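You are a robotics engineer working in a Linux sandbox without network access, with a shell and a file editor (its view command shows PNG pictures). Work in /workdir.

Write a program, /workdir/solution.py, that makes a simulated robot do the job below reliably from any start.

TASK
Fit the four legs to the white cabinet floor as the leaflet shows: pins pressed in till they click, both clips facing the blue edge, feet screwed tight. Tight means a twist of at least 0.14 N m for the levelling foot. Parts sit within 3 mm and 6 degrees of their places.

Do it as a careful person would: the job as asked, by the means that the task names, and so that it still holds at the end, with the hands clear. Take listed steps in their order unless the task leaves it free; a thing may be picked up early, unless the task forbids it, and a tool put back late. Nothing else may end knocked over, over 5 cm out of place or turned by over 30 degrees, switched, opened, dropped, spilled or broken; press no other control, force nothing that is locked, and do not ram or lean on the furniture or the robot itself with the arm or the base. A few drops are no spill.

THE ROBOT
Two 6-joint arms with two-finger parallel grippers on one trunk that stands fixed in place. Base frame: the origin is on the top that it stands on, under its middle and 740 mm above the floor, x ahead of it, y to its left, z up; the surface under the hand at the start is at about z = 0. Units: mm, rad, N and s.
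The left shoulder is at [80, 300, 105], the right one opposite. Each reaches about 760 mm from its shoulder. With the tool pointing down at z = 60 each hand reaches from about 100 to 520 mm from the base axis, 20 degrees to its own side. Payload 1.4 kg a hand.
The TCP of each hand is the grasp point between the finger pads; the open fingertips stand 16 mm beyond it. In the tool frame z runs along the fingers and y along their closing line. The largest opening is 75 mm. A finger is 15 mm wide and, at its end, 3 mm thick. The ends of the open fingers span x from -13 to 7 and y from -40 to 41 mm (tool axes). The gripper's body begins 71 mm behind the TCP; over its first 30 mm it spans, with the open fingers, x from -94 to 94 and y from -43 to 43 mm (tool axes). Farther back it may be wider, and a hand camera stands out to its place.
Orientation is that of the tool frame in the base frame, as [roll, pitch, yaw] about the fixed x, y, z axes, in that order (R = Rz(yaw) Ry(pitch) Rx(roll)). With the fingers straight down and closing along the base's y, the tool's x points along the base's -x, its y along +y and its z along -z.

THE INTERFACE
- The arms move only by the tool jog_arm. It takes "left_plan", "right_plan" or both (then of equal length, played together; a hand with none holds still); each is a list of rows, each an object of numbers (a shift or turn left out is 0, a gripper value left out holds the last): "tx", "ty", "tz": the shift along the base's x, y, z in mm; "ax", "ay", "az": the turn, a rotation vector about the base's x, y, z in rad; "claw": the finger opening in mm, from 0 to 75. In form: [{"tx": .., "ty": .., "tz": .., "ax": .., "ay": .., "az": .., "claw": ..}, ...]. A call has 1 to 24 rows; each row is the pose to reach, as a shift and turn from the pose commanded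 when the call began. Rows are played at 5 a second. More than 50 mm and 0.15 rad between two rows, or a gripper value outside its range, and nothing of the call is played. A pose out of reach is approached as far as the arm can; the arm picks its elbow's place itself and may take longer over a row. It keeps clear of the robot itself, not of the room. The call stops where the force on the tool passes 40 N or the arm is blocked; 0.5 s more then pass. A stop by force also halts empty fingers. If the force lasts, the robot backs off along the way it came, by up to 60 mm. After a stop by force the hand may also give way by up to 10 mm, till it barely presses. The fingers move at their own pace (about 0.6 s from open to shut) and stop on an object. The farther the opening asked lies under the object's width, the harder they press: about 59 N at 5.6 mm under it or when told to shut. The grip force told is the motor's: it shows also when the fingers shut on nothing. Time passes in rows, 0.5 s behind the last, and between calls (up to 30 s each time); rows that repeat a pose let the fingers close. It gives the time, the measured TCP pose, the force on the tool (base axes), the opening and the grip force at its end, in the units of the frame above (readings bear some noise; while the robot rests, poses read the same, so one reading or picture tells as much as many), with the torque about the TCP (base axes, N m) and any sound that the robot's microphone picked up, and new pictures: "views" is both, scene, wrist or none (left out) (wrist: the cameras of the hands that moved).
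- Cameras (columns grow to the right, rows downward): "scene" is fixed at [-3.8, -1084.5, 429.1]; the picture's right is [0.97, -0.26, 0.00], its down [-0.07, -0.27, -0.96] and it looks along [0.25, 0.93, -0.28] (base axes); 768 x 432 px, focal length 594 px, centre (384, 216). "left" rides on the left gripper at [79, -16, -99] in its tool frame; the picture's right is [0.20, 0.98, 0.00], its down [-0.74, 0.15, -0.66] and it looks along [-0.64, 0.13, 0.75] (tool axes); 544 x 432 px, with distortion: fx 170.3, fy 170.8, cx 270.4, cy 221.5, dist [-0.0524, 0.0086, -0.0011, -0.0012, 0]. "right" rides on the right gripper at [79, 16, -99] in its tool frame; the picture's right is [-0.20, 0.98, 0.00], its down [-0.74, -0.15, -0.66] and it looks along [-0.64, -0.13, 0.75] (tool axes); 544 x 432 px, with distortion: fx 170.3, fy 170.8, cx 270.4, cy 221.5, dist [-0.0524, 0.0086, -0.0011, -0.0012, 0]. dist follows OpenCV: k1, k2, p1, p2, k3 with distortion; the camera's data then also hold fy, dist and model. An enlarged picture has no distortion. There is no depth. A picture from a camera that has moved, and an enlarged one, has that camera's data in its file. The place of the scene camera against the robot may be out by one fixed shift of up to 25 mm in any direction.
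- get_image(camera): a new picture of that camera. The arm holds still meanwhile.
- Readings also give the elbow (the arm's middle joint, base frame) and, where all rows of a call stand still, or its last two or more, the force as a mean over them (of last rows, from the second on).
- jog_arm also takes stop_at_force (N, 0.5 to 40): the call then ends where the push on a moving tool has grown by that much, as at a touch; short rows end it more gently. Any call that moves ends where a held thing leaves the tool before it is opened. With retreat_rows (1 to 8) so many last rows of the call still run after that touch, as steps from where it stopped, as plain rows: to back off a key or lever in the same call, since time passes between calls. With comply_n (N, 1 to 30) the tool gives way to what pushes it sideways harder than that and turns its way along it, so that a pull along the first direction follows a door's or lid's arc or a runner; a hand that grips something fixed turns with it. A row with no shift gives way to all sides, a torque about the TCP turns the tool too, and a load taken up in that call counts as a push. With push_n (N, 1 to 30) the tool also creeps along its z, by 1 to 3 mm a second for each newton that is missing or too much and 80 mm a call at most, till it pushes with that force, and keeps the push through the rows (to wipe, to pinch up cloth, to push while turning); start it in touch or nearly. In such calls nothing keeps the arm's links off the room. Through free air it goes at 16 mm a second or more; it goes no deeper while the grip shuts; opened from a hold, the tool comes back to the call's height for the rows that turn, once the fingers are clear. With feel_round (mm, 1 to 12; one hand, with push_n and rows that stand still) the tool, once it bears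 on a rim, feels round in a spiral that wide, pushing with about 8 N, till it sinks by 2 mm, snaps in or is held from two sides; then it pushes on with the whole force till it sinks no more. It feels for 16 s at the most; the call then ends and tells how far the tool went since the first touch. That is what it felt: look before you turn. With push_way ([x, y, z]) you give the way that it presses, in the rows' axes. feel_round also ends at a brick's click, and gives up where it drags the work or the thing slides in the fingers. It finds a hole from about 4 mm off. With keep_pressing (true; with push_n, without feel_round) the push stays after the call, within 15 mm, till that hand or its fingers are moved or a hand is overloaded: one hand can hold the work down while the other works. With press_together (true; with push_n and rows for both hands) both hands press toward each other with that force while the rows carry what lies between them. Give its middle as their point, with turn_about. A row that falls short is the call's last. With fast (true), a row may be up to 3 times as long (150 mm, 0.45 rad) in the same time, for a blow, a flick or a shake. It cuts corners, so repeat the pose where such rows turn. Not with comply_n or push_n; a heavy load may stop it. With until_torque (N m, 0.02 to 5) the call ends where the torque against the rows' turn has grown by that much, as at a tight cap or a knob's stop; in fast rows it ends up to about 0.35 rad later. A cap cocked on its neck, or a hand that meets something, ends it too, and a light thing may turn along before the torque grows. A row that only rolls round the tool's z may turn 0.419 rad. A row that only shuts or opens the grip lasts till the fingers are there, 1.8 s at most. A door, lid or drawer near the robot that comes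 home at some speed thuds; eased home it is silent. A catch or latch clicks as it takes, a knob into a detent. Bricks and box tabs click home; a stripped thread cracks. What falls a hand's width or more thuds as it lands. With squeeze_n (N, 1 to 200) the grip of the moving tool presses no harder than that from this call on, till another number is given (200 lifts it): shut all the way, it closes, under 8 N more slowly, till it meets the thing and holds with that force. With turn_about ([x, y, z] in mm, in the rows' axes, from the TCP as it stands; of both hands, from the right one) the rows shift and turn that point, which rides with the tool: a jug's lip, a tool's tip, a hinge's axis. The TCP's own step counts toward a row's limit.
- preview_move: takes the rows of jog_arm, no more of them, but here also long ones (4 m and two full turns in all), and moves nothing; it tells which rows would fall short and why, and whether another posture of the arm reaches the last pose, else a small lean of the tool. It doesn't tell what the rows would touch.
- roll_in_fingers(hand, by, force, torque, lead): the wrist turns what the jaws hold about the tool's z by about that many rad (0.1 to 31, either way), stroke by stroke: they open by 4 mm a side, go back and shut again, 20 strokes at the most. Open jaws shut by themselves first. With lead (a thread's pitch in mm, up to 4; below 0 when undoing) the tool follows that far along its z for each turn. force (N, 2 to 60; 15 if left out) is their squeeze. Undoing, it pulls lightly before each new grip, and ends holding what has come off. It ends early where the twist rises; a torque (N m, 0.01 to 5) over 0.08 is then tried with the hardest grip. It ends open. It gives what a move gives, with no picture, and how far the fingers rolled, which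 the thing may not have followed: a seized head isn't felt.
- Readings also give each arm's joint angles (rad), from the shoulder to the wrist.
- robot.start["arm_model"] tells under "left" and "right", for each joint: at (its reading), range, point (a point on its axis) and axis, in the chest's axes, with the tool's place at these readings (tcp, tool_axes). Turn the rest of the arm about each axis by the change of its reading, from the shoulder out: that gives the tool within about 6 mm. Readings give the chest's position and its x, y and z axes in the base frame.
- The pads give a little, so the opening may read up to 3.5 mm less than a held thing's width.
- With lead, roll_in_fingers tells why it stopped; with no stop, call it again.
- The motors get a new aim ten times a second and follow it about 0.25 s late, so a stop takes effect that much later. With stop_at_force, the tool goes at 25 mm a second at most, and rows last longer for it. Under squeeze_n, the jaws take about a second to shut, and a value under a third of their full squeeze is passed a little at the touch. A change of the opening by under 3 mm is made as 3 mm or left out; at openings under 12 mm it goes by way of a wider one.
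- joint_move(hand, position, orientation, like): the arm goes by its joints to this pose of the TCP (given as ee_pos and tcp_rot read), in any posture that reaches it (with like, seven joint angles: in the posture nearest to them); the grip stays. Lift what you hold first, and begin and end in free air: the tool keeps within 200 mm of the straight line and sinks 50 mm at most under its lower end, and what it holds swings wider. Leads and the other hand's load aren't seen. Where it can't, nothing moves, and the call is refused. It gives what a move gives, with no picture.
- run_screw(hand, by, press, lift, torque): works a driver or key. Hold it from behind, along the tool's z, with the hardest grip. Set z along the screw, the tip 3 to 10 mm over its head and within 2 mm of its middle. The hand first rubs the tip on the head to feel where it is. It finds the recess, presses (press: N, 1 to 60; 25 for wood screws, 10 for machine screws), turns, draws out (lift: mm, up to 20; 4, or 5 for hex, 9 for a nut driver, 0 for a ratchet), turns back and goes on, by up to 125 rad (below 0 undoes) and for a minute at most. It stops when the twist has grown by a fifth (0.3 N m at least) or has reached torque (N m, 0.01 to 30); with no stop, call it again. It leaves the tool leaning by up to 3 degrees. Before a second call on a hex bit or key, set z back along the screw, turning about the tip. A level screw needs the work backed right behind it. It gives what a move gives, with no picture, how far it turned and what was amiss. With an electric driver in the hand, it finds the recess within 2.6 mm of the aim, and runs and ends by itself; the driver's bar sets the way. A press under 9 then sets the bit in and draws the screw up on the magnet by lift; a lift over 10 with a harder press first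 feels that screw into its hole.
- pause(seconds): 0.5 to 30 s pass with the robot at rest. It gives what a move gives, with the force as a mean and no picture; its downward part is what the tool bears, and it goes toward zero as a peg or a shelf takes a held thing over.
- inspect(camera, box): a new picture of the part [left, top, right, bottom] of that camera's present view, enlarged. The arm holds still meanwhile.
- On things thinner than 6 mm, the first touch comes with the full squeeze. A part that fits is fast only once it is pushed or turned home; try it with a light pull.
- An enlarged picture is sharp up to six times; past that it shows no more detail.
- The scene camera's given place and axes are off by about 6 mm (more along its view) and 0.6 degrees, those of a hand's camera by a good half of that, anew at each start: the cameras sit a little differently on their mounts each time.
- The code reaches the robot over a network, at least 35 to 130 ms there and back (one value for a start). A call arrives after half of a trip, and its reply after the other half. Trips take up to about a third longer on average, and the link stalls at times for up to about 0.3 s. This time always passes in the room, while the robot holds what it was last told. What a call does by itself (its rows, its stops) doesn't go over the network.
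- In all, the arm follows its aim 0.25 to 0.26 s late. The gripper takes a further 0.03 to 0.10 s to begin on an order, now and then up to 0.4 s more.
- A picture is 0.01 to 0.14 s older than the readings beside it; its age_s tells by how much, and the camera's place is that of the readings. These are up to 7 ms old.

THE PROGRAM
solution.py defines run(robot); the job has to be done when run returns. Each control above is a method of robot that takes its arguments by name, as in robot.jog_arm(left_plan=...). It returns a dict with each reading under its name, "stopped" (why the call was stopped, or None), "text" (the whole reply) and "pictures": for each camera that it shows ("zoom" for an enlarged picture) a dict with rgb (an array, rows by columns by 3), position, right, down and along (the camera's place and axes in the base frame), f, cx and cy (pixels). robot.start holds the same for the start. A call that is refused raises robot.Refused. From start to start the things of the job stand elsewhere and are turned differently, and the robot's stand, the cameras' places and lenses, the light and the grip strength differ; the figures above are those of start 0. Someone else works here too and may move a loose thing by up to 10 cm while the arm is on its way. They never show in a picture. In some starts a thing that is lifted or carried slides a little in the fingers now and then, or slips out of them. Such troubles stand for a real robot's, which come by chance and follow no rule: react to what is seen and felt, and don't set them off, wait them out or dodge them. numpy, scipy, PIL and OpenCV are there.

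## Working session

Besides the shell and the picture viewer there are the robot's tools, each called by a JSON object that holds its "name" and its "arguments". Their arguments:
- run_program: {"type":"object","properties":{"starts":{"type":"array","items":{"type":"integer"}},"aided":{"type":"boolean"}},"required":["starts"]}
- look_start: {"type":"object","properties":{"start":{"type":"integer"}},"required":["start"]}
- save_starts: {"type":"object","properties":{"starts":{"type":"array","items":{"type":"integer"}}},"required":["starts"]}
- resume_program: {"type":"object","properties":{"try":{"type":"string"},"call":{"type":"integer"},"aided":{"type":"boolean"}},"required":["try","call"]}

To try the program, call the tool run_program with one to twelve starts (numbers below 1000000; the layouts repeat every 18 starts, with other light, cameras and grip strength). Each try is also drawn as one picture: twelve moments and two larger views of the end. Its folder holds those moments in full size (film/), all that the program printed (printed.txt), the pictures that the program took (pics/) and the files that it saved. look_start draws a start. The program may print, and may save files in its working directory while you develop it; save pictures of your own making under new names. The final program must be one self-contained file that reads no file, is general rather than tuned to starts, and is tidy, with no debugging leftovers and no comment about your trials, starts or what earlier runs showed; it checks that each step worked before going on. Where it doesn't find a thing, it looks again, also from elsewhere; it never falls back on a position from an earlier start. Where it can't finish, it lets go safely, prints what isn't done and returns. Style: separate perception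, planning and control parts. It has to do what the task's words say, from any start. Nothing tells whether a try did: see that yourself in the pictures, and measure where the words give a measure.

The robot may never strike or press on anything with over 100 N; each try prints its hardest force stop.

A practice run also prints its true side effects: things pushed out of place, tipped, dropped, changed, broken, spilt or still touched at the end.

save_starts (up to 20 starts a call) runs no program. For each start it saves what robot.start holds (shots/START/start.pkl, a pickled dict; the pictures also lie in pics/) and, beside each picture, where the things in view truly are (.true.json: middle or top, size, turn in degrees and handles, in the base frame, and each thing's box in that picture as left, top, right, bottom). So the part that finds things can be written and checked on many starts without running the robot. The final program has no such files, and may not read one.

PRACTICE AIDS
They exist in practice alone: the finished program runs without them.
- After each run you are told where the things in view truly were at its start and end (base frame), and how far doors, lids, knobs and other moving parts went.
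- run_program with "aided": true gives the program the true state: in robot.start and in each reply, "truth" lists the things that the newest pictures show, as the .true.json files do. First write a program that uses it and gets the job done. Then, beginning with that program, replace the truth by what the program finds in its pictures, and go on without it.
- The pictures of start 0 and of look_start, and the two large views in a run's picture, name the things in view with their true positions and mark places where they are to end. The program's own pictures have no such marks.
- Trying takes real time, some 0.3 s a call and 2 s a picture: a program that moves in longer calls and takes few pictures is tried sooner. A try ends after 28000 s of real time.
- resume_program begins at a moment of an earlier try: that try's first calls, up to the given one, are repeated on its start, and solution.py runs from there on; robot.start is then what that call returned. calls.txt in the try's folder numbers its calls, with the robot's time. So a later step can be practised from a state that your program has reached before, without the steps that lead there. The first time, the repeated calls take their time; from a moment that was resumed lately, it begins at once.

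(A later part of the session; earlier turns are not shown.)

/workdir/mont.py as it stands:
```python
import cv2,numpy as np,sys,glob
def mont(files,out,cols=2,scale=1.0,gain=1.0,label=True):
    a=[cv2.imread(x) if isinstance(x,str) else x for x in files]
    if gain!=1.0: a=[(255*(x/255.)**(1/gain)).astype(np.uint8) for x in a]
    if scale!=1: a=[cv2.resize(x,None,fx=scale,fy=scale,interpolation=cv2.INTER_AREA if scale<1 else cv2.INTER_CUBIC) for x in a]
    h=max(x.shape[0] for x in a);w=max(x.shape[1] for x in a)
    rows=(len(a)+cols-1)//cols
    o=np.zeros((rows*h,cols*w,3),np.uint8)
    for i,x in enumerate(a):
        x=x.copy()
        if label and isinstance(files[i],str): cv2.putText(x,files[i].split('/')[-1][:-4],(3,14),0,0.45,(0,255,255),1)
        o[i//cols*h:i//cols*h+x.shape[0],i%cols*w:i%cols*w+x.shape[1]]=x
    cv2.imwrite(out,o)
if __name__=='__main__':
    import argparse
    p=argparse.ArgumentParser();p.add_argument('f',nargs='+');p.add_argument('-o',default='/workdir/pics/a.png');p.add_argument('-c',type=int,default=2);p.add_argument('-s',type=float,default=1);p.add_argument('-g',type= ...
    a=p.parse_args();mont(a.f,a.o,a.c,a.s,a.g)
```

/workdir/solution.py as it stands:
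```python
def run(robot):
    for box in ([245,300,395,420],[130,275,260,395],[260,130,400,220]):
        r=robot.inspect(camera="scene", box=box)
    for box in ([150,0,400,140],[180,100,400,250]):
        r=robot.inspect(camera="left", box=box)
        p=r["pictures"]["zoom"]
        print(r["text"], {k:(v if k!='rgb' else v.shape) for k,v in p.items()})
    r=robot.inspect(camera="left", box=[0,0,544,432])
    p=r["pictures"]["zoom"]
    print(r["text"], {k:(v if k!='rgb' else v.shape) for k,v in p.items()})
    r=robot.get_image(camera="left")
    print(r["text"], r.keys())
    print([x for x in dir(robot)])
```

```bash
cd /workdir && cat > lib0.py <<'EOF'
import numpy as np, pickle, time
from scipy.spatial.transform import Rotation as Rot
np.set_printoptions(precision=2,suppress=True,linewidth=160)
R0=np.diag([-1.,1,-1])
LOG=[]
def ori(yaw,pitch=0,roll=0):
    return Rot.from_euler('ZYX',[yaw,pitch,roll],degrees=True).as_matrix()@R0
class Arm:
    def __init__(s,robot,side):
        s.robot=robot;s.side=side;s.take(robot.start)
    def take(s,r):
        s.r=r
        s.p=np.array(r[s.side+'_ee_pos']);s.R=Rot.from_euler('xyz',r[s.side+'_tcp_rot']).as_matrix()
        s.q=np.array(r[s.side+'_joint angles']);s.f=np.array(r[s.side+'_contact_force']);s.gap=r[s.side+'_finger_gap']
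        return r
    def jog(s,dp=(0,0,0),dr=(0,0,0),step=30,hold=0,claw=None,n=None,**kw):
        dp=np.array(dp,float);dr=np.array(dr,float)
        n=n or max(1,int(np.ceil(max(np.linalg.norm(dp)/step,np.linalg.norm(dr)/0.14))))
        rows=[]
        for i in list(range(1,n+1))+[n]*hold:
            a=dp*i/n;b=dr*i/n
            row=dict(tx=a[0],ty=a[1],tz=a[2],ax=b[0],ay=b[1],az=b[2])
            if claw is not None: row['claw']=claw
            rows.append({k:float(v) for k,v in row.items()})
        return s.take(s.robot.jog_arm(**{s.side+'_plan':rows},**kw))
    def go(s,p,R,**kw):
        return s.jog(np.array(p)-s.p,Rot.from_matrix(R@s.R.T).as_rotvec(),**kw)
    def err(s,p,R):
        return np.r_[s.p-p,np.degrees(Rot.from_matrix(s.R@R.T).as_rotvec())]
    def rec(s,tag,pic=None):
        d={k:v for k,v in s.r.items() if k!='pictures'}
        d['tag']=tag;d['side']=s.side
        if pic is not None: d['pic']=pic
        LOG.append(d)
def save():
    pickle.dump(LOG,open('log.pkl','wb'))
EOF
cat > exp.py <<'EOF'
def run(robot):
    L=Arm(robot,'left')
    LOG.append(robot.start['arm_model'])
    t0=time.time()
    r=L.jog((0,0,40)); print(r['text'])
    poses=[((300,450,150),0),((330,300,150),0),((330,200,150),0),((280,200,110),0),((280,300,110),0),((370,170,110),0),((370,170,70),0),((370,340,70),0),((200,340,70),0),((200,170,70),0),
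      ((200,170,120),-45),((280,250,140),-45),((370,170,120),-90),((280,250,140),-90),((280,250,140),0),((280,250,140),45),((280,250,140),90),((370,340,120),90),((300,340,120),45),((280,250,140),0),((280,100,130),-45),((300,50,100),-45),((300,50,100),-90)]
    for p,yaw in poses:
        R=ori(yaw);p=np.array(p,float)
        r=L.go(p,R); e1=L.err(p,R); s1=r['stopped']
        r=L.go(p,R,views='wrist'); e2=L.err(p,R)
        print(p,yaw,e1,e2,L.f,L.q,s1,r['stopped'],r['time_s'])
        L.rec('cal',r['pictures']['left'])
    print(r['text'])
    print(time.time()-t0)
    save()
EOF
cat lib0.py exp.py > solution.py
```

```text
(no output)
```

{"name": "run_program", "arguments": {"starts": [12], "aided": true}}

```text
start 12: the program ran to its end; ended at 57 s after 47 calls; force stops 0; side effects: none; picture: runs/005_start12/film.png
truly, at the start (base frame, mm): cabinet floor middle [286.0, 256.0, 9.0], turned -91.0 degrees; leg socket middle [170.0, 450.0, 18.0], turned -90.0 degrees; leg tube middle [352.0, 497.0, 40.0], turned -91.0 degrees; toe kick clip middle [274.0, 71.0, 7.0], turned -92.0 degrees; leg socket middle [99.0, 451.0, 18.0], turned -96.0 degrees; leg tube middle [492.0, 447.0, 40.0], turned -100.0 degrees; toe kick clip middle [267.0, -61.0, 7.0], turned -97.0 degrees; leg socket middle [251.0, 449.0, 18.0], turned -107.0 degrees; leg tube middle [433.0, 429.0, 40.0], turned -108.0 degrees; leg socket middle [261.0, 541.0, 18.0], turned -98.0 degrees; leg tube middle [567.0, 469.0, 40.0], turned -71.0 degrees; locking pin middle [195.0, 84.0, 27.0], turned -90.0 degrees; levelling foot middle [359.0, 66.0, 19.0], turned -76.0 degrees; locking pin middle [195.0, 38.0, 27.0], turned -90.0 degrees; levelling foot middle [344.0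, -26.0, 19.0], turned -89.0 degrees; locking pin middle [195.0, -8.0, 27.0], turned -90.0 degrees
truly, at the end (base frame, mm): cabinet floor middle [286.0, 256.0, 9.0], turned -91.0 degrees; leg tube middle [352.0, 497.0, 40.0], turned -91.0 degrees; toe kick clip middle [274.0, 71.0, 7.0], turned -92.0 degrees; leg socket middle [99.0, 451.0, 18.0], turned -96.0 degrees; leg tube middle [492.0, 447.0, 40.0], turned -100.0 degrees; toe kick clip middle [267.0, -61.0, 7.0], turned -97.0 degrees; leg socket middle [251.0, 449.0, 18.0], turned -107.0 degrees; leg tube middle [433.0, 429.0, 40.0], turned -108.0 degrees; leg tube middle [567.0, 469.0, 40.0], turned -71.0 degrees; locking pin middle [195.0, 84.0, 27.0], turned -90.0 degrees; levelling foot middle [359.0, 66.0, 19.0], turned -76.0 degrees; locking pin middle [195.0, 38.0, 27.0], turned -90.0 degrees; levelling foot middle [344.0, -26.0, 19.0], turned -89.0 degrees; locking pin middle [195.0, -8.0, 27.0], turned -90.0 degrees; levelling foot middle [445.0, 65.0, 19.0], turned -91.0 degrees; locking pin middle [195.0, -54.0, 27.0], turned -90.0 degrees
31.0
[280. 250. 140.] -90 [ 3.7  -1.7  -1.2   0.12  0.09 -0.62] [ 0.8  -1.    1.   -0.06  0.09 -0.33] [ 3.3 -0.4  1.2] [ 0.41 -0.12  0.    1.87  1.39  1.57 -1.17] None None 33.4
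[280. 250. 140.] 0 [-2.1   0.1   0.9  -0.32 -0.    0.21] [-1.   -0.1   0.6  -0.03 -0.29  0.02] [ 0.9 -0.8  1.1] [ 0.19 -0.02  0.    1.78  1.37  1.57  0.19] None None 37.1
[280. 250. 140.] 45 [ 1.3   0.6  -1.5   0.27  0.27 -0.22] [-0.1  -0.1  -0.1   0.06  0.06 -0.1 ] [ 0.8 -0.2  0.1] [ 0.08 -0.07  0.    1.84  1.38  1.57  0.86] None None 39.7
[280. 250. 140.] 90 [ 1.7  -0.1   0.7   0.   -0.49  0.27] [-0.5  -0.8  -0.1  -0.11 -0.21  0.1 ] [ 2.5 -0.2  1.5] [ 0.03 -0.2   0.    1.95  1.39  1.57  1.6 ] None None 42.2
[370. 340. 120.] 90 [-3.2   0.8   1.5   0.11  0.32  0.33] [-0.2  -0.1   0.1   0.11  0.21 -0.01] [-0.7 -0.3 -0.1] [-0.26  0.19  0.    1.64  1.32  1.57  1.31] None None 44.6
[300. 340. 120.] 45 [ 2.1   1.   -1.9  -0.42  0.47  0.41] [ 0.3  -0.4  -0.1  -0.15 -0.15 -0.1 ] [1.7 0.9 0.3] [-0.26  0.03  0.    1.81  1.29  1.57  0.53] None None 47.1
[280. 250. 140.] 0 [ 0.8  -1.4  -1.5   0.09 -0.29 -0.09] [-0.4   0.2   0.   -0.09  0.   -0.21] [-1.   0.1 -0.9] [ 0.19 -0.02  0.    1.78  1.38  1.57  0.18] None None 49.7
[280. 100. 130.] -45 [-1.7   0.6   2.6  -0.34 -0.39  0.5 ] [ 0.9   0.   -0.7   0.02 -0.02 -0.13] [ 0.5 -1.4  0.5] [ 0.74  0.27  0.    1.5   1.37  1.57 -0.04] None None 52.2
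[300.  50. 100.] -45 [-0.4   1.3   0.9   0.3   0.43 -0.41] [ 0.2  -1.2   0.3  -0.06  0.06 -0.18] [-2.9  2.  -0.6] [0.81 0.47 0.   1.34 1.33 1.57 0.02] None None 54.3
[300.  50. 100.] -90 [ 0.8   0.2  -2.6   0.29 -0.09  0.47] [ 0.   -0.4  -1.8   0.11 -0.09 -0.1 ] [ 4.4 -3.6  0.3] [ 0.89  0.42  0.    1.42  1.3   1.57 -0.68] None None 57.0
time_s: 57.0
left_ee_pos: [300.0, 49.6, 98.2]
left_tcp_rot: [3.14, -0.002, 1.569]
left_contact_force: [4.4, -3.6, 0.3]
left_wrist_torque: [0.0, 0.05, 0.08]
left_finger_gap: 75.0
left_finger_force: 0.1
left_joint angles: [0.888, 0.419, 0.0, 1.421, 1.3, 1.573, -0.684]
left_elbow: [140.0, 200.9, 345.8]
right_ee_pos: [395.4, -295.9, 122.8]
right_tcp_rot: [3.135, -0.042, -3.141]
right_contact_force: [0.1, 0.3, 0.4]
right_wrist_torque: [0.0, 0.01, 0.0]
right_finger_gap: 75.0
right_finger_force: 0.1
right_joint angles: [0.007, 0.463, 0.0, 1.271, 1.45, 1.564, 0.007]
right_elbow: [198.1, -298.9, 341.1]
left joints allow a turn about the tool's z of: [1.396, -2.793]
chest position: [-0.1, -0.0, 104.9]
chest axes: [[1.0, 0.0, 0.0], [0.0, 1.0, 0.0], [0.0, 0.0, 1.0]]
74.57682943344116
```

```bash
cd /workdir && ls runs/005_start12 && sed -n 22,50p runs/005_start12/printed.txt | cut -c1-200 && python3 mont.py runs/005_start12/pics/0{05,09,13,17,21,25,29,35,45}_left.png -c 3 -s 0.95
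```

```text
calls.txt
film
film.png
log.pkl
pics
printed.txt
solution.py
[330. 300. 150.] 0 [-0.6   1.9   0.9  -0.09 -0.    0.44] [ 0.2   0.2   0.9   0.21 -0.17 -0.21] [-1.2 -0.1 -0.1] [0.   0.16 0.   1.55 1.43 1.57 0.  ] None None 6.5
[330. 200. 150.] 0 [ 2.2   1.3  -1.4  -0.09  0.   -0.09] [ 0.2  -0.5  -0.9  -0.09  0.17 -0.21] [ 2.3 -0.8  1.3] [0.31 0.23 0.   1.47 1.44 1.57 0.3 ] None None 8.6
[280. 200. 110.] 0 [-2.6   0.    1.1   0.26  0.52  0.32] [-0.7  -0.5  -0.5   0.09 -0.   -0.02] [ 0.9 -0.7  0.8] [0.36 0.04 0.   1.85 1.26 1.57 0.36] None None 10.6
[280. 300. 110.] 0 [ 1.    0.1   0.    0.21 -0.11 -0.02] [ 1.2   0.3   0.    0.09 -0.29 -0.03] [ 1.9 -0.5  1.9] [ 0.   -0.03  0.    1.91  1.25  1.57  0.  ] None None 12.7
[370. 170. 110.] 0 [-0.9  -0.2  -1.   -0.49 -0.63 -0.04] [ 0.1  -1.1   0.9   0.09  0.17 -0.09] [-4.5  2.2 -1.4] [0.35 0.41 0.   1.38 1.35 1.57 0.35] None None 15.2
[370. 170.  70.] 0 [-0.3   0.3   0.6  -0.09  0.29  0.09] [-0.6   0.1   0.1   0.03  0.4  -0.02] [-0.9 -0.4 -0.1] [0.35 0.42 0.   1.53 1.19 1.57 0.35] None None 17.0
[370. 340.  70.] 0 [-0.4  -1.   -1.1   0.21  0.29  0.09] [-0.2  -0.1  -0.6  -0.03  0.23  0.26] [ 0.5 -0.6  0.1] [-0.11  0.34  0.    1.65  1.16  1.57 -0.11] None None 19.5
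[200. 340.  70.] 0 [ 3.7   0.6   1.1   0.32 -0.92 -0.32] [ 0.7   0.   -0.1  -0.32 -0.23 -0.09] [3.2 0.4 0.7] [-0.22 -0.3   0.    2.3   1.14  1.57 -0.22] None None 22.2
[200. 170.  70.] 0 [  0.9  158.7   -0.1   -0.21  -0.23   0.09] [  0.7  158.7   -0.1   -0.32  -0.11   0.03] [0.  0.7 1.2] [-0.16 -0.31  0.    2.31  1.15  1.57 -0.16] None None 23.7
[200. 170. 120.] -45 [-2.5  -0.7  -0.4  -0.27 -0.14  0.5 ] [ 0.   -0.1   0.2   0.14  0.27 -0.18] [-0.9  0.7 -0.7] [ 0.76 -0.13  0.    1.97  1.31  1.57 -0.04] None None 26.4
[280. 250. 140.] -45 [ 0.2  -1.4  -2.1   0.15 -0.15 -0.35] [ 0.7   0.9   0.5   0.23  0.1  -0.01] [ 1.6 -1.4  1.1] [ 0.31 -0.03  0.    1.79  1.38  1.57 -0.47] None None 28.5
[370. 170. 120.] -90 [-2.4   2.7   1.2  -0.11 -0.21  0.41] [-0.3  -0.4  -0.7   0.23  0.09  0.18] [-3.6  2.8 -1.8] [ 0.51  0.33  0.    1.47  1.35  1.57 -1.05] None None 31.0
[280. 250. 140.] -90 [ 3.7  -1.7  -1.2   0.12  0.09 -0.62] [ 0.8  -1.    1.   -0.06  0.09 -0.33] [ 3.3 -0.4  1.2] [ 0.41 -0.12  0.    1.87  1.39  1.57 -1.17] None None 33.4
[280. 250. 140.] 0 [-2.1   0.1   0.9  -0.32 -0.    0.21] [-1.   -0.1   0.6  -0.03 -0.29  0.02] [ 0.9 -0.8  1.1] [ 0.19 -0.02  0.    1.78  1.37  1.57  0.19] None None 37.1
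[280. 250. 140.] 45 [ 1.3   0.6  -1.5   0.27  0.27 -0.22] [-0.1  -0.1  -0.1   0.06  0.06 -0.1 ] [ 0.8 -0.2  0.1] [ 0.08 -0.07  0.    1.84  1.38  1.57  0.86] None None 39.7
[280. 250. 140.] 90 [ 1.7  -0.1   0.7   0.   -0.49  0.27] [-0.5  -0.8  -0.1  -0.11 -0.21  0.1 ] [ 2.5 -0.2  1.5] [ 0.03 -0.2   0.    1.95  1.39  1.57  1.6 ] None None 42.2
[370. 340. 120.] 90 [-3.2   0.8   1.5   0.11  0.32  0.33] [-0.2  -0.1   0.1   0.11  0.21 -0.01] [-0.7 -0.3 -0.1] [-0.26  0.19  0.    1.64  1.32  1.57  1.31] None None 44.6
[300. 340. 120.] 45 [ 2.1   1.   -1.9  -0.42  0.47  0.41] [ 0.3  -0.4  -0.1  -0.15 -0.15 -0.1 ] [1.7 0.9 0.3] [-0.26  0.03  0.    1.81  1.29  1.57  0.53] None None 47.1
[280. 250. 140.] 0 [ 0.8  -1.4  -1.5   0.09 -0.29 -0.09] [-0.4   0.2   0.   -0.09  0.   -0.21] [-1.   0.1 -0.9] [ 0.19 -0.02  0.    1.78  1.38  1.57  0.18] None None 49.7
[280. 100. 130.] -45 [-1.7   0.6   2.6  -0.34 -0.39  0.5 ] [ 0.9   0.   -0.7   0.02 -0.02 -0.13] [ 0.5 -1.4  0.5] [ 0.74  0.27  0.    1.5   1.37  1.57 -0.04] None None 52.2
[300.  50. 100.] -45 [-0.4   1.3   0.9   0.3   0.43 -0.41] [ 0.2  -1.2   0.3  -0.06  0.06 -0.18] [-2.9  2.  -0.6] [0.81 0.47 0.   1.34 1.33 1.57 0.02] None None 54.3
[300.  50. 100.] -90 [ 0.8   0.2  -2.6   0.29 -0.09  0.47] [ 0.   -0.4  -1.8   0.11 -0.09 -0.1 ] [ 4.4 -3.6  0.3] [ 0.89  0.42  0.    1.42  1.3   1.57 -0.68] None None 57.0
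time_s: 57.0
left_ee_pos: [300.0, 49.6, 98.2]
left_tcp_rot: [3.14, -0.002, 1.569]
left_contact_force: [4.4, -3.6, 0.3]
left_wrist_torque: [0.0, 0.05, 0.08]
left_finger_gap: 75.0
left_finger_force: 0.1[ WARN:0@0.060] global loadsave.cpp:275 findDecoder imread_('runs/005_start12/pics/005_left.png'): can't open/read file: check file path/integrity
[ WARN:0@0.061] global loadsave.cpp:275 findDecoder imread_('runs/005_start12/pics/009_left.png'): can't open/read file: check file path/integrity
[ WARN:0@0.091] global loadsave.cpp:275 findDecoder imread_('runs/005_start12/pics/021_left.png'): can't open/read file: check file path/integrity
[ WARN:0@0.103] global loadsave.cpp:275 findDecoder imread_('runs/005_start12/pics/029_left.png'): can't open/read file: check file path/integrity
[ WARN:0@0.103] global loadsave.cpp:275 findDecoder imread_('runs/005_start12/pics/035_left.png'): can't open/read file: check file path/integrity
[ WARN:0@0.103] global loadsave.cpp:275 findDecoder imread_('runs/005_start12/pics/045_left.png'): can't open/read file: check file path/integrity
Traceback (most recent call last):
  File "/workdir/mont.py", line 17, in <module>
    a=p.parse_args();mont(a.f,a.o,a.c,a.s,a.g)
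                     ~~~~^^^^^^^^^^^^^^^^^^^^^
  File "/workdir/mont.py", line 5, in mont
    if scale!=1: a=[cv2.resize(x,None,fx=scale,fy=scale,interpolation=cv2.INTER_AREA if scale<1 else cv2.INTER_CUBIC) for x in a]
                    ~~~~~~~~~~^^^^^^^^^^^^^^^^^^^^^^^^^^^^^^^^^^^^^^^^^^^^^^^^^^^^^^^^^^^^^^^^^^^^^^^^^^^^^^^^^^^^^^^
cv2.error: OpenCV(4.12.0) /io/opencv/modules/imgproc/src/resize.cpp:4208: error: (-215:Assertion failed) !ssize.empty() in function 'resize'
```

View /workdir/pics/a.png

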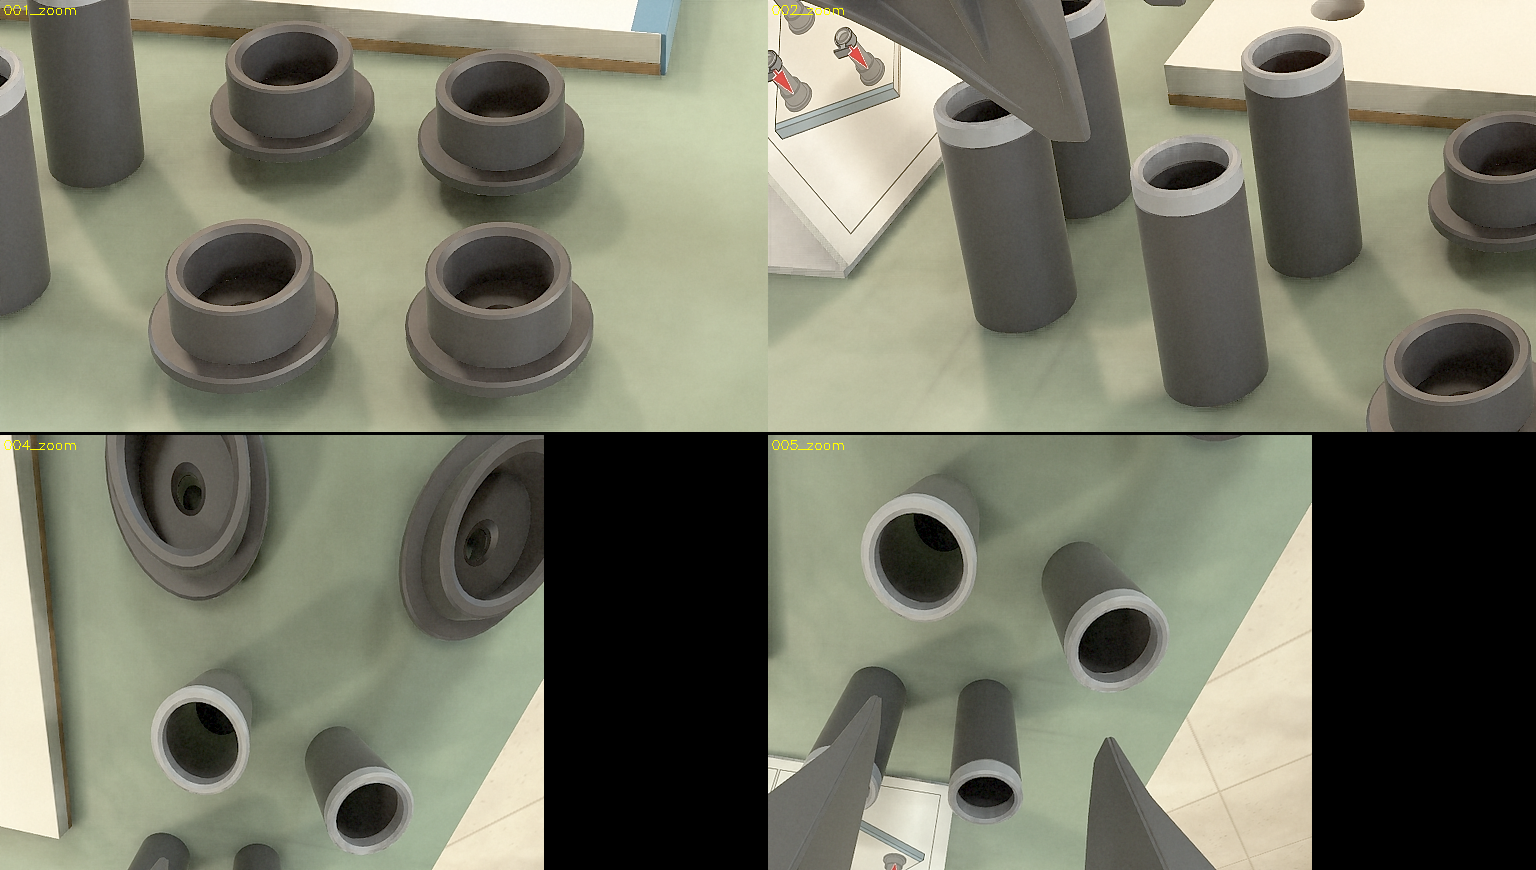

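```bash
cd /workdir && ls runs/005_start12/pics | grep png | tr '\n' ' '; python3 mont.py $(ls runs/005_start12/pics/*left.png | sed -n '3p;5p;7p;9p;10p;13p;14p;19p;23p') -c 3 -s 0.95; head -c 600 runs/005_start12/calls.txt; python3 -c "
import pickle
L=pickle.load(open('runs/005_start12/log.pkl','rb'))
print(L[9]['text']); print(L[9].keys())"
```

```text
000_left.png 000_right.png 000_scene.png 003_left.png 006_left.png 008_left.png 010_left.png 013_left.png 015_left.png 017_left.png 020_left.png 022_left.png 025_left.png 027_left.png 030_left.png 032_left.png 034_left.png 037_left.png 040_left.png 042_left.png 044_left.png 047_left.png 049_left.png 052_left.png 054_left.png 057_left.png 1 1.0 s jog_arm
2 3.2 s jog_arm
3 3.9 s jog_arm
4 5.7 s jog_arm
5 6.5 s jog_arm
6 7.8 s jog_arm
7 8.6 s jog_arm
8 9.8 s jog_arm
9 10.6 s jog_arm
10 11.9 s jog_arm
11 12.7 s jog_arm
12 14.5 s jog_arm
13 15.2 s jog_arm
14 16.2 s jog_arm
15 17.0 s jog_arm
16 18.8 s jog_arm
17 19.5 s jog_arm
18 21.3 s jog_arm
19 22.2 s jog_arm
20 22.9 s jog_arm
21 23.7 s jog_arm
22 25.6 s jog_arm
23 26.4 s jog_arm
24 27.7 s jog_arm
25 28.5 s jog_arm
26 30.3 s jog_arm
27 31.0 s jog_arm
28 32.6 s jog_arm
29 33.4 s jog_arm
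30 36.4 s jog_arm
31 37.1 s jog_arm
32 38.9 s jog_arm
33 39.7 s jog_arm
34 41.5 s jog_arm
35 42time_s: 22.2
left_ee_pos: [200.7, 340.0, 69.9]
left_tcp_rot: [-3.136, 0.004, 3.14]
left_contact_force: [3.2, 0.4, 0.7]
left_wrist_torque: [0.03, -0.03, 0.01]
left_finger_gap: 75.0
left_finger_force: 0.0
left_joint angles: [-0.218, -0.305, 0.0, 2.302, 1.143, 1.566, -0.22]
left_elbow: [2.0, 287.0, 357.1]
right_ee_pos: [395.4, -296.0, 122.9]
right_tcp_rot: [3.135, -0.042, -3.141]
right_contact_force: [0.3, 0.4, -0.2]
right_wrist_torque: [-0.05, 0.02, -0.03]
right_finger_gap: 75.0
right_finger_force: 0.1
right_joint angles: [0.007, 0.463, 0.0, 1.271, 1.45, 1.564, 0.007]
right_elbow: [198.1, -298.9, 341.1]
left joints allow a turn about the tool's z of: [1.745, -2.269]
chest position: [-0.1, -0.0, 104.9]
chest axes: [[1.0, 0.0, 0.0], [0.0, 1.0, 0.0], [0.0, 0.0, 1.0]]
dict_keys(['stopped', 'text', 'time_s', 'left_ee_pos', 'left_tcp_rot', 'left_contact_force', 'left_wrist_torque', 'left_finger_gap', 'left_finger_force', 'left_joint angles', 'left_elbow', 'right_ee_pos', 'right_tcp_rot', 'right_contact_force', 'right_wrist_torque', 'right_finger_gap', 'right_finger_force', 'right_joint angles', 'right_elbow', "left joints allow a turn about the tool's z of", 'chest position', 'chest axes', 'truth', 'tag', 'side', 'pic'])
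```

View /workdir/pics/a.png

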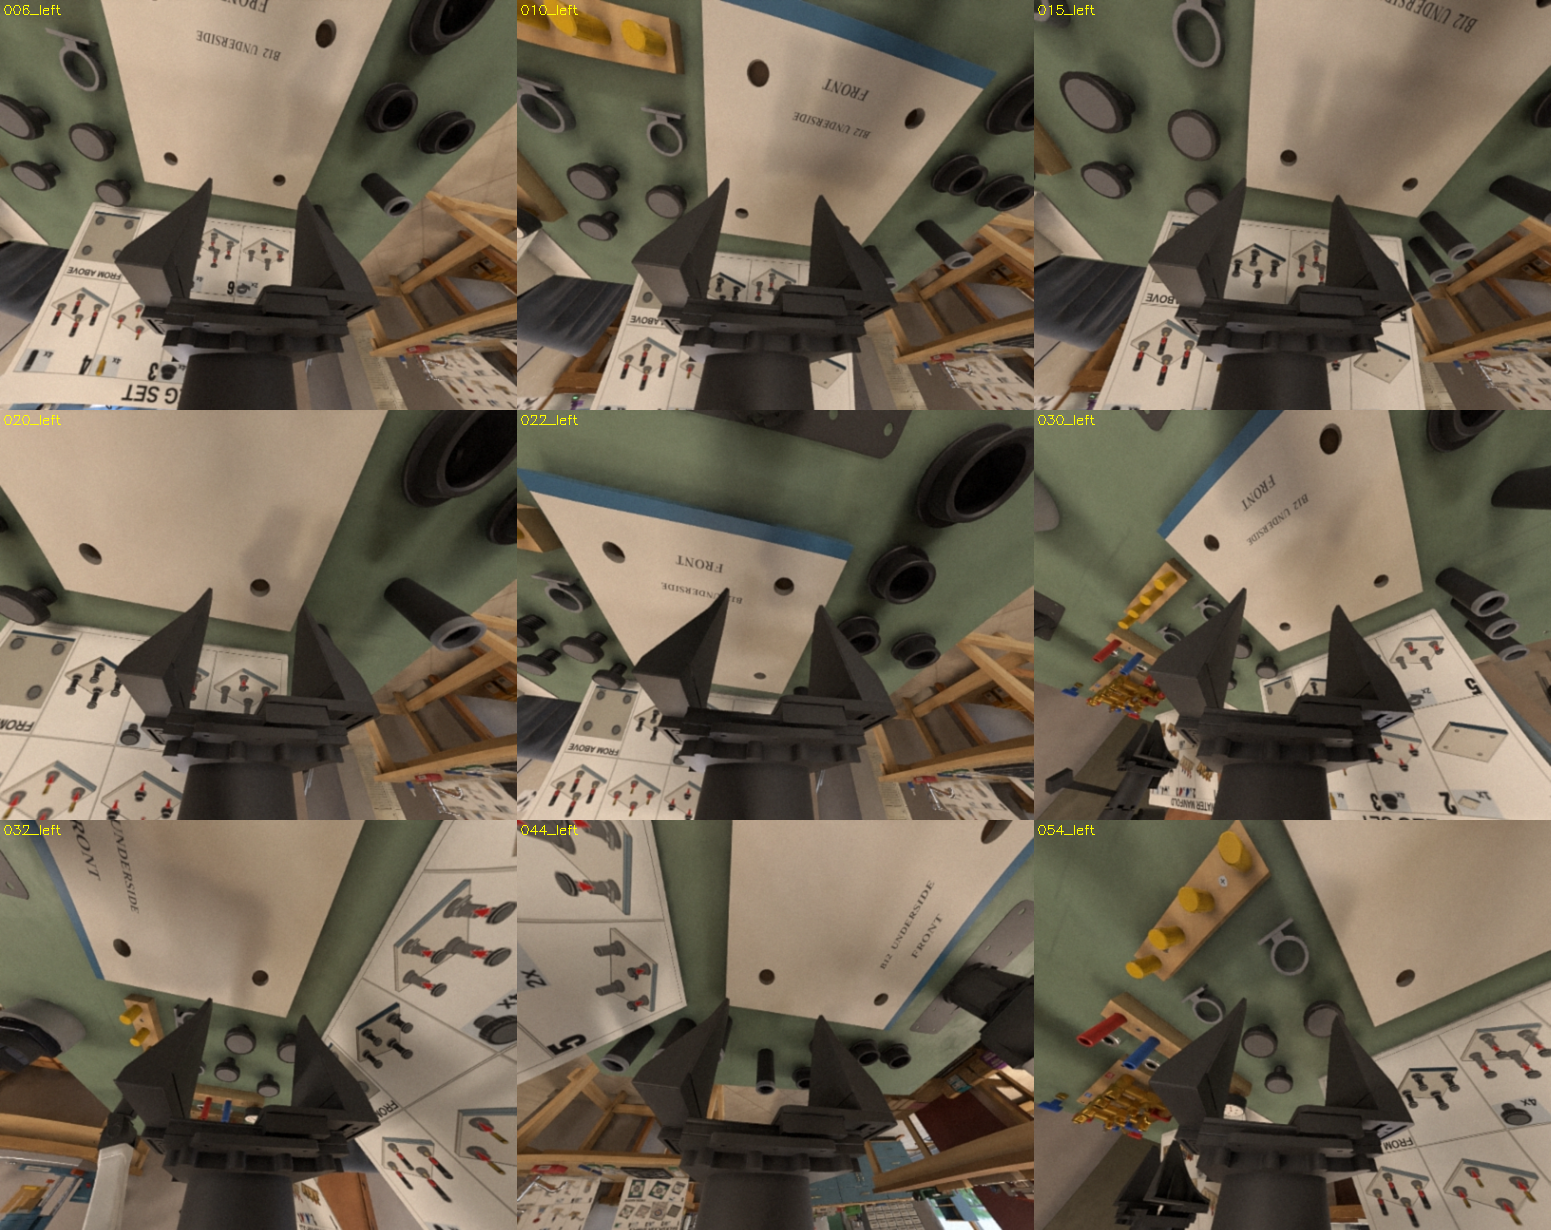

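```bash
cd /workdir && cat > vis0.py <<'EOF'
import numpy as np, cv2
from scipy.spatial.transform import Rotation as Rot
from scipy.optimize import least_squares
from scipy.ndimage import gaussian_filter1d
class Cam:
    def __init__(s,p):
        s.rgb=p['rgb'];s.f=p['f'];s.fy=p.get('fy',p['f']);s.cx=p['cx'];s.cy=p['cy'];s.k=np.array(p.get('dist',[0]*5),float)
        s.t=np.array(p['position'],float);M=np.array([p['right'],p['down'],p['along']],float).T
        U,_,V=np.linalg.svd(M);s.R=U@V
        s.img=s.rgb.astype(np.float32)
    def pc(s,X):
        z=np.maximum(X[...,2],1e-3);x=X[...,0]/z;y=X[...,1]/z
        r2=x*x+y*y;k1,k2,p1,p2,_=s.k
        g=1+k1*r2+k2*r2*r2
        return np.stack([s.f*(x*g+2*p1*x*y+p2*(r2+2*x*x))+s.cx,s.fy*(y*g+p1*(r2+2*y*y)+2*p2*x*y)+s.cy],-1)
    def proj(s,X,R=None,t=None):
        return s.pc((X-(s.t if t is None else t))@(s.R if R is None else R))
OFF=0.5
def profiles(img,uv,n,L,step=0.5):
    d=np.arange(-L,L+1e-6,step);t=np.stack([-n[:,1],n[:,0]],1);o=0
    for k in (-1,0,1):
        P=(uv+k*t-OFF)[:,None]+d[None,:,None]*n[:,None]
        o=o+cv2.remap(img,P[...,0].astype(np.float32),P[...,1].astype(np.float32),cv2.INTER_LINEAR,borderMode=cv2.BORDER_REPLICATE)
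    return d,o/3
def board_pts(g):
    # g: half width, front, back, hole pitch x, hole pitch y, hole radius ; normal points from white to dark
    hw,fr,bk,hx,hy,hr=g
    u=np.linspace(-.96,.96,60);P=[];N=[];K=[]
    for k,(a,b,n) in enumerate((((-fr,0),(0,hw),(-1,0)),((bk,0),(0,hw),(1,0)),((0,hw),(bk,0),(0,1)),((0,-hw),(bk,0),(0,-1)))):
        P.append(np.array(a)+u[:,None]*np.array(b));N.append(np.tile(n,(60,1)));K+=[k]*60
    th=np.arange(20)*np.pi/10;c=np.stack([np.cos(th),np.sin(th)],1)
    for k,(sx,sy) in enumerate(((-1,-1),(-1,1),(1,-1),(1,1))):
        P.append(np.array([sx*hx,sy*hy])+hr*c);N.append(-c);K+=[4+k]*20
    P=np.vstack(P);N=np.vstack(N).astype(float)
    return np.c_[P,np.full(len(P),18.)],np.c_[N,np.zeros(len(N))],np.array(K)
def grip_mask(shape):
    m=np.zeros(shape[:2],np.uint8)
    cv2.fillPoly(m,[np.array([(222,180),(118,270),(150,345),(190,432),(320,432),(405,320),(385,265),(320,197),(305,300),(205,300)])],1)
    return cv2.dilate(m,np.ones((5,5),np.uint8))
def fit_board(c,Rb,tb,g,R,t,Ls=(25,15,8,4,2.5,2.5),dbg=None):
    P,N,K=board_pts(g);Pw=P@Rb.T+tb;Nw=N@Rb.T;Tw=np.cross(Nw,[0,0,1.])
    gm=grip_mask(c.img.shape);H,W=gm.shape
    feat=c.img[...,0]
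    for L in Ls:
        uv=c.proj(Pw,R,t);tt=c.proj(Pw+.1*Tw,R,t)-uv;n=np.stack([-tt[:,1],tt[:,0]],1);n/=np.linalg.norm(n,axis=1)[:,None]+1e-9
        n*=np.sign(((c.proj(Pw+.1*Nw,R,t)-uv)*n).sum(1))[:,None]
        Xc=(Pw-t)@R
        ok=(Xc[:,2]>.35*np.linalg.norm(Xc,axis=1))&(uv[:,0]>4)&(uv[:,0]<W-4)&(uv[:,1]>4)&(uv[:,1]<H-4)
        ok&=(K>=4)|(K==0)|(((t-Pw)*Nw).sum(1)<0)
        if L>10: ok&=K<4
        ii=np.where(ok)[0];ii=ii[gm[uv[ii,1].astype(int),uv[ii,0].astype(int)]==0]
        d,pr=profiles(feat,uv[ii],n[ii],L+1.5)
        gr=-gaussian_filter1d(pr,1.5,axis=1,order=1)[:,2:-2];d=d[2:-2]
        j=np.clip(gr.argmax(1),1,len(d)-2);a=np.arange(len(j));y0,y1,y2=gr[a,j-1],gr[a,j],gr[a,j+1]
        s=d[j]+.5*np.clip(.5*(y0-y2)/(y0-2*y1+y2-1e-9),-1,1)
        good=(y1>4)&(y1>=y0)&(y1>=y2);ii=ii[good];e=uv[ii]+s[good,None]*n[ii];nn=n[ii]
        def res(x):
            return ((c.proj(Pw[ii],R@Rot.from_rotvec(x[:3]/200).as_matrix(),t+x[3:])-e)*nn).sum(1)
        r=least_squares(lambda x:np.r_[res(x),x*(.1 if L>5 else .003)],np.zeros(6),loss='cauchy',f_scale=L/8)
        rr=res(r.x);R=R@Rot.from_rotvec(r.x[:3]/200).as_matrix();t=t+r.x[3:]
    inl=np.abs(rr)<.7
    cov=np.linalg.inv(r.jac.T@r.jac)
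    return R,t,dict(ii=ii[inl],e=e[inl],n=nn[inl],rms=rr[inl].std(),K=K[ii[inl]],nall=len(ii),sd=np.sqrt(np.diag(cov))*.3)
EOF
cat > an1.py <<'EOF'
import pickle,sys
from vis0 import *
from mont import mont
np.set_printoptions(precision=2,suppress=True,linewidth=170)
L=pickle.load(open(sys.argv[1]+'/log.pkl','rb'))
b=[x for x in L[1]['truth'] if x['name']=='cabinet floor'][0] if isinstance(L[1]['truth'],list) else None
print(b)
Rb=Rot.from_euler('z',b['yaw']+90,degrees=True).as_matrix();tb=np.array([*b['centre'][:2],0])+Rb@[1,0,0]
g=[135,135,135,85,85,10]
out=[];ims=[]
for d in L[1:]:
    c=Cam(d['pic'])
    R,t,o=fit_board(c,Rb,tb,g,c.R,c.t)
    print(d['left_ee_pos'],t-c.t,np.degrees(Rot.from_matrix(R@c.R.T).as_rotvec()),round(o['rms'],2),np.bincount(o['K'],minlength=8),o['nall'],o['sd'].max().round(2))
    im=cv2.resize(c.rgb[...,::-1].copy(),None,fx=1,fy=1)
    P,N,K=board_pts(g)
    for u in c.proj(P@Rb.T+tb,R,t): 
        if np.abs(u).max()<2000: cv2.circle(im,tuple(int(v) for v in u),1,(0,255,0),-1)
    ims.append(im);out.append((c,R,t,o,d))
mont(ims[1:7],'/workdir/pics/a.png',3)
pickle.dump(out,open('fit1.pkl','wb'))
EOF
python3 an1.py runs/005_start12
```

```text
{'name': 'cabinet floor', 'centre': [286.0, 256.0, 9.0], 'size': [270.0, 272.0, 18.0], 'yaw': -91.0, 'tilt': 0, 'foot_top_z': [0.0, 18.0]}
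[302.1, 448.9, 151.1] [ 3.76  0.73 -1.25] [-3.57  0.65 -1.04] 0.13 [ 0 46  0 34  0 20 20 17] 137 0.46
[330.2, 300.2, 150.9] [5.26 4.52 1.4 ] [-2.49  2.25 -1.04] 0.1 [ 0 50 46 44  0 20 20 20] 201 0.36
[330.2, 199.5, 149.1] [7.28 6.76 1.32] [-1.37  2.68 -1.05] 0.1 [ 0 38 58 42 12 20 20 20] 210 0.3
[279.3, 199.5, 109.5] [-7.63 15.59  5.68] [-3.11  1.76 -0.55] 0.22 [55 18 17 40  1  0  4  0] 206 0.6
[281.2, 300.3, 110.0] [ -5.02 -15.21   4.07] [ 1.44  2.16 -1.05] 0.21 [12 12 36 52  1  0  0  4] 176 0.99
[370.1, 168.9, 110.9] [7.84 7.86 2.04] [-1.34  2.76 -1.01] 0.1 [ 0 50 41 32  0  2 20 20] 166 0.4
[369.4, 170.1, 70.1] [7.15 7.53 1.96] [-1.16  2.95 -1.18] 0.12 [ 0 43 32 27  0  0 20 20] 142 0.32
[369.8, 339.9, 69.4] [4.98 3.56 0.92] [-2.68  2.06 -1.27] 0.13 [ 0 50 37 20  0  0 20 20] 147 0.33
[200.7, 340.0, 69.9] [-7.93 -9.83  2.71] [-0.8   1.04 -0.69] 0.23 [60 20 34 52  0  1  0  6] 214 0.51
[200.7, 328.7, 69.9] [ -7.74 -11.58   2.11] [-0.41  1.04 -0.44] 0.22 [60 17 30 49  1  0  0  8] 203 0.61
[200.0, 169.9, 120.2] [-6.07 10.57 -1.93] [-0.66  1.5  -2.6 ] 0.23 [14 34 52 14  2  0  0  5] 199 0.81
[280.7, 250.9, 140.5] [ -7.96 -11.3    1.56] [ 1.1   1.8  -1.73] 0.22 [42 12 48 22  0  1  1  2] 192 0.67
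[369.7, 169.6, 119.3] [6.18 7.79 2.25] [-0.56  3.51 -0.98] 0.09 [32 44  0 55  0  0  4  0] 156 0.49
[280.8, 249.0, 141.0] [ 9.61 -8.89  3.02] [ 1.47  5.15 -2.31] 0.2 [49  8  3 38  1  0  0 14] 159 0.84
[279.0, 249.9, 140.6] [-17.46   5.05   0.76] [-1.8  -0.35 -1.15] 0.2 [56 42 12 12  1  1  0  2] 208 0.71
[279.9, 249.9, 139.9] [-14.37  12.91   6.5 ] [-3.43  0.4  -0.8 ] 0.2 [51 17 15 45  1  2  2  2] 215 0.51
[279.5, 249.2, 139.9] [12.46 10.81  5.17] [-3.4   5.57 -2.05] 0.21 [13 55  6 36  2  1  6  0] 198 0.98
[369.8, 339.9, 120.1] [-2.14 -1.5   8.97] [-2.65  1.66 -0.95] 0.11 [51 35 51  0  0  1  0  5] 164 0.63
[300.3, 339.6, 119.9] [-4.54 -1.75 11.28] [-2.78  1.46 -0.94] 0.06 [28 47 60  0  0  1  1  2] 160 0.69
[279.6, 250.2, 140.0] [-17.04   4.92   0.06] [-1.77 -0.61 -1.26] 0.19 [55 41 11 13  1  1  0  1] 205 0.67
[280.9, 100.0, 129.3] [19.28  9.   14.79] [-0.23  6.57 -1.64] 0.13 [ 8 53  0 51  1  0  8  2] 143 1.16
[300.2, 48.8, 100.3] [11.05  8.9  -7.33] [ 0.58  1.99 -1.08] 0.06 [ 0 41  0  0  0  0 20  0] 61 7.6
[300.0, 49.6, 98.2] [16.71  4.74  1.73] [ 0.91  5.77 -1.07] 0.15 [ 7 18  0 60  1  0  9  0] 104 0.83
```

View /workdir/pics/a.png

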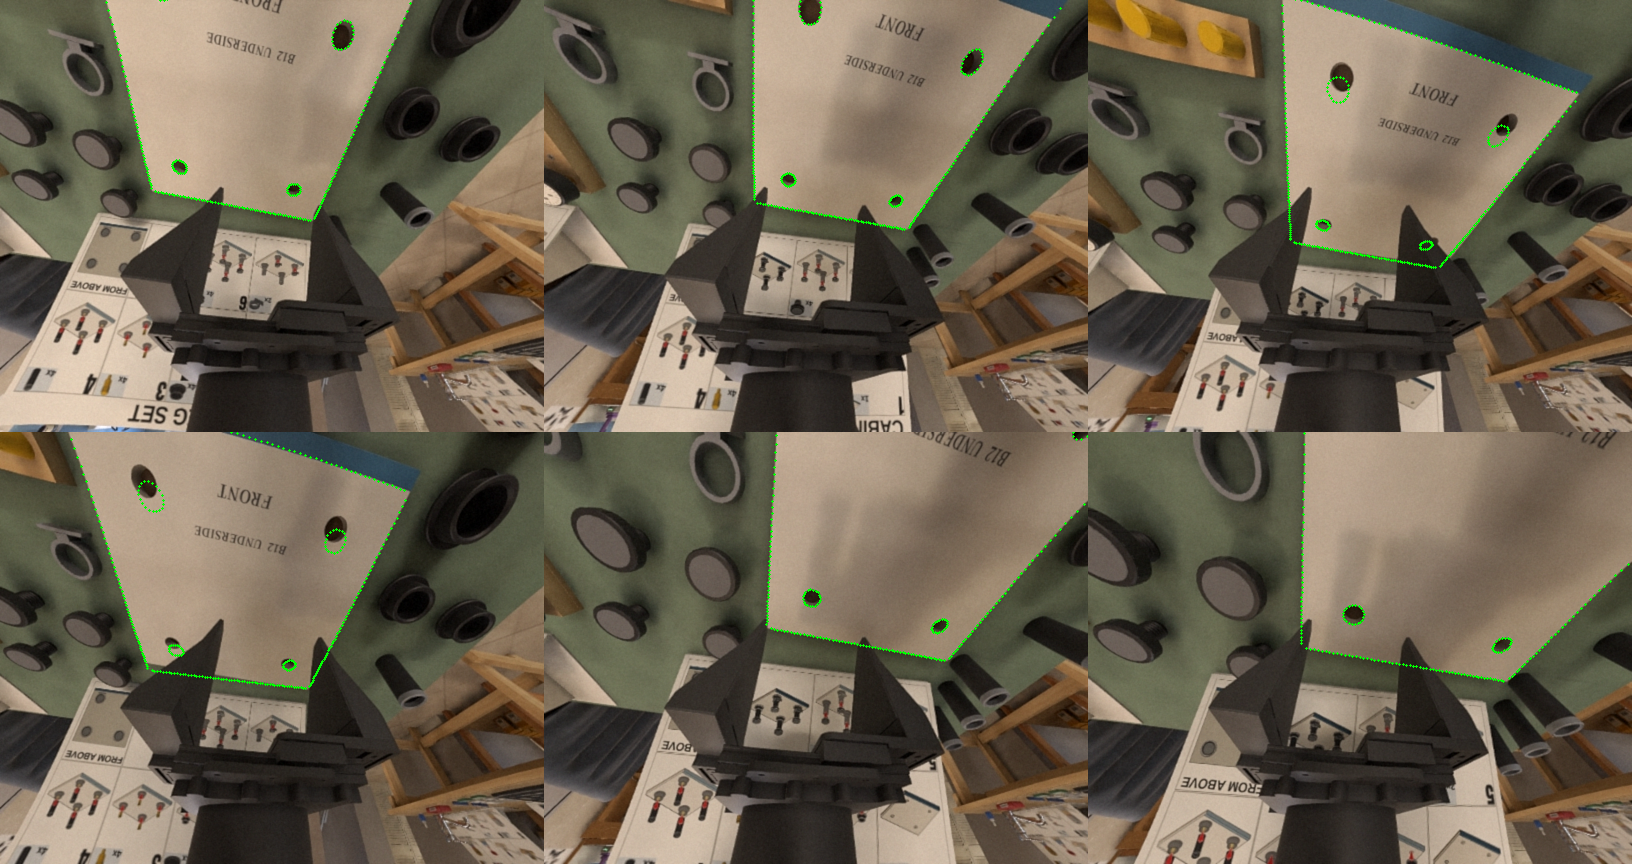

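```bash
cd /workdir && sed -i 's/g=\[135,135,135,85,85,10\]/g=[135,121,135,85,85,10]/' an1.py && sed -i 's/((0,hw),(bk,0),(0,1)),((0,-hw),(bk,0),(0,-1))/(((bk-fr)\/2,hw),((bk+fr)\/2,0),(0,1)),(((bk-fr)\/2,-hw),((bk+fr)\/2,0),(0,-1))/' vis0.py && python3 an1.py runs/005_start12 && cat > an2.py <<'EOF'
import pickle
from vis0 import *
np.set_printoptions(precision=3,suppress=True,linewidth=170)
out=[o for o in pickle.load(open('fit1.pkl','rb')) if o[3]['sd'].max()<1]
Rb=Rot.from_euler('z',-1,degrees=True).as_matrix();tb=np.array([286,256,0])+Rb@[1,0,0]
def res(x):
    g=[x[0],x[1],x[2],x[3],85,x[4]];P,N,K=board_pts(g);P=P@Rb.T+tb;r=[]
    for i,(c,R,t,o,d) in enumerate(out):
        y=x[8+6*i:14+6*i]
        uv=c.proj(P[o['ii']],R@Rot.from_rotvec(y[:3]/200).as_matrix(),t+y[3:])
        uv=(uv-[c.cx,c.cy])*(1+x[5]/100)+[c.cx,c.cy]+x[6:8]
        r.append(((uv-o['e'])*o['n']).sum(1))
    return np.concatenate(r)
r=least_squares(res,np.r_[135,121,135,85,10,0,0,0,np.zeros(6*len(out))])
print(r.x[:8],r.fun.std(),np.sqrt(np.diag(np.linalg.inv(r.jac.T@r.jac)))[:8]*r.fun.std())
EOF
python3 an2.py
```

```text
{'name': 'cabinet floor', 'centre': [286.0, 256.0, 9.0], 'size': [270.0, 272.0, 18.0], 'yaw': -91.0, 'tilt': 0, 'foot_top_z': [0.0, 18.0]}
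[302.1, 448.9, 151.1] [ 3.77  0.73 -1.24] [-3.57  0.65 -1.04] 0.13 [ 0 46  0 36  0 20 20 17] 139 0.46
[330.2, 300.2, 150.9] [5.24 4.51 1.39] [-2.49  2.24 -1.04] 0.1 [ 0 50 49 47  0 20 20 20] 207 0.36
[330.2, 199.5, 149.1] [7.29 6.77 1.32] [-1.37  2.68 -1.04] 0.1 [ 0 38 60 45 12 20 20 20] 215 0.3
[279.3, 199.5, 109.5] [10.2   3.37  0.24] [-0.46  3.22 -1.04] 0.25 [55 34 50 39  3  3 15  0] 223 0.4
[281.2, 300.3, 110.0] [8.95 5.62 0.76] [-2.78  2.73 -1.54] 0.27 [17 39 34 56  4  2 12 11] 229 0.43
[370.1, 168.9, 110.9] [7.83 7.88 2.05] [-1.34  2.76 -1.01] 0.1 [ 0 50 44 35  0  2 20 20] 172 0.39
[369.4, 170.1, 70.1] [7.16 7.52 1.96] [-1.16  2.95 -1.17] 0.12 [ 0 43 34 28  0  0 20 20] 145 0.31
[369.8, 339.9, 69.4] [5.   3.56 0.92] [-2.68  2.06 -1.27] 0.13 [ 0 50 38 21  0  0 20 20] 149 0.33
[200.7, 340.0, 69.9] [ 8.6   2.58 -1.64] [-3.36  1.55 -1.29] 0.15 [60 25 49 55  3  3  0 20] 242 0.28
[200.7, 328.7, 69.9] [ 8.89  3.4  -1.32] [-3.34  1.65 -1.14] 0.17 [60 24 42 53  3  2  0 20] 231 0.32
[200.0, 169.9, 120.2] [12.88  9.09  1.1 ] [-0.88  3.28 -1.21] 0.24 [51 19 53 58  3  1  0 14] 241 0.83
[280.7, 250.9, 140.5] [12.46  4.09 -2.5 ] [-1.91  3.57 -1.04] 0.28 [43 37 48 32  3  2  6 11] 253 0.46
[369.7, 169.6, 119.3] [ 8.38  1.33 -7.81] [-0.64  3.33 -0.91] 0.19 [30 42  0 55  4  0 20  0] 166 0.49
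[280.8, 249.0, 141.0] [ 5.55  1.92 -9.59] [-1.68  2.77 -0.77] 0.27 [48 26 13 40  0  4  4 19] 194 0.61
[279.0, 249.9, 140.6] [10.7   0.48  1.17] [-1.07  3.21 -1.23] 0.28 [56 33 44 54  2  3  0  4] 226 0.8
[279.9, 249.9, 139.9] [ 4.98 -0.21 -0.94] [-0.9   2.23 -1.34] 0.27 [51 26 47 45  2  5 11  7] 260 0.44
[279.5, 249.2, 139.9] [-0.32 -1.4  -4.07] [-0.86  2.04 -0.8 ] 0.28 [19 55 40 31  3 13 20  5] 234 0.53
[369.8, 339.9, 120.1] [-2.63  2.84 -0.11] [-2.37  1.09 -1.19] 0.18 [48 33 51  0  1  6  0 20] 176 0.74
[300.3, 339.6, 119.9] [-0.43  6.85  0.15] [-3.32  0.59 -1.5 ] 0.2 [17 47 60  7  0  4  8 14] 195 0.4
[279.6, 250.2, 140.0] [10.8  -0.72  0.22] [-0.85  2.88 -1.38] 0.25 [55 26 45 54  3  3  0  2] 224 0.71
[280.9, 100.0, 129.3] [10.22  4.85 -1.15] [ 0.27  3.12 -1.09] 0.14 [ 0 52  0 51 20  0 20 20] 163 0.54
[300.2, 48.8, 100.3] [11.05  8.9  -7.33] [ 0.58  1.99 -1.08] 0.06 [ 0 41  0  0  0  0 20  0] 61 7.6
[300.0, 49.6, 98.2] [ 9.7   3.59 -6.75] [ 1.09  2.94 -0.82] 0.12 [ 7 18  0 60  0  0 13  0] 105 0.75
[134.976 123.738 134.97   85.027  10.097   0.447  -0.122   0.644] 0.10045389472861062 [0.011 0.031 0.02  0.013 0.005 0.112 0.022 0.181]
```

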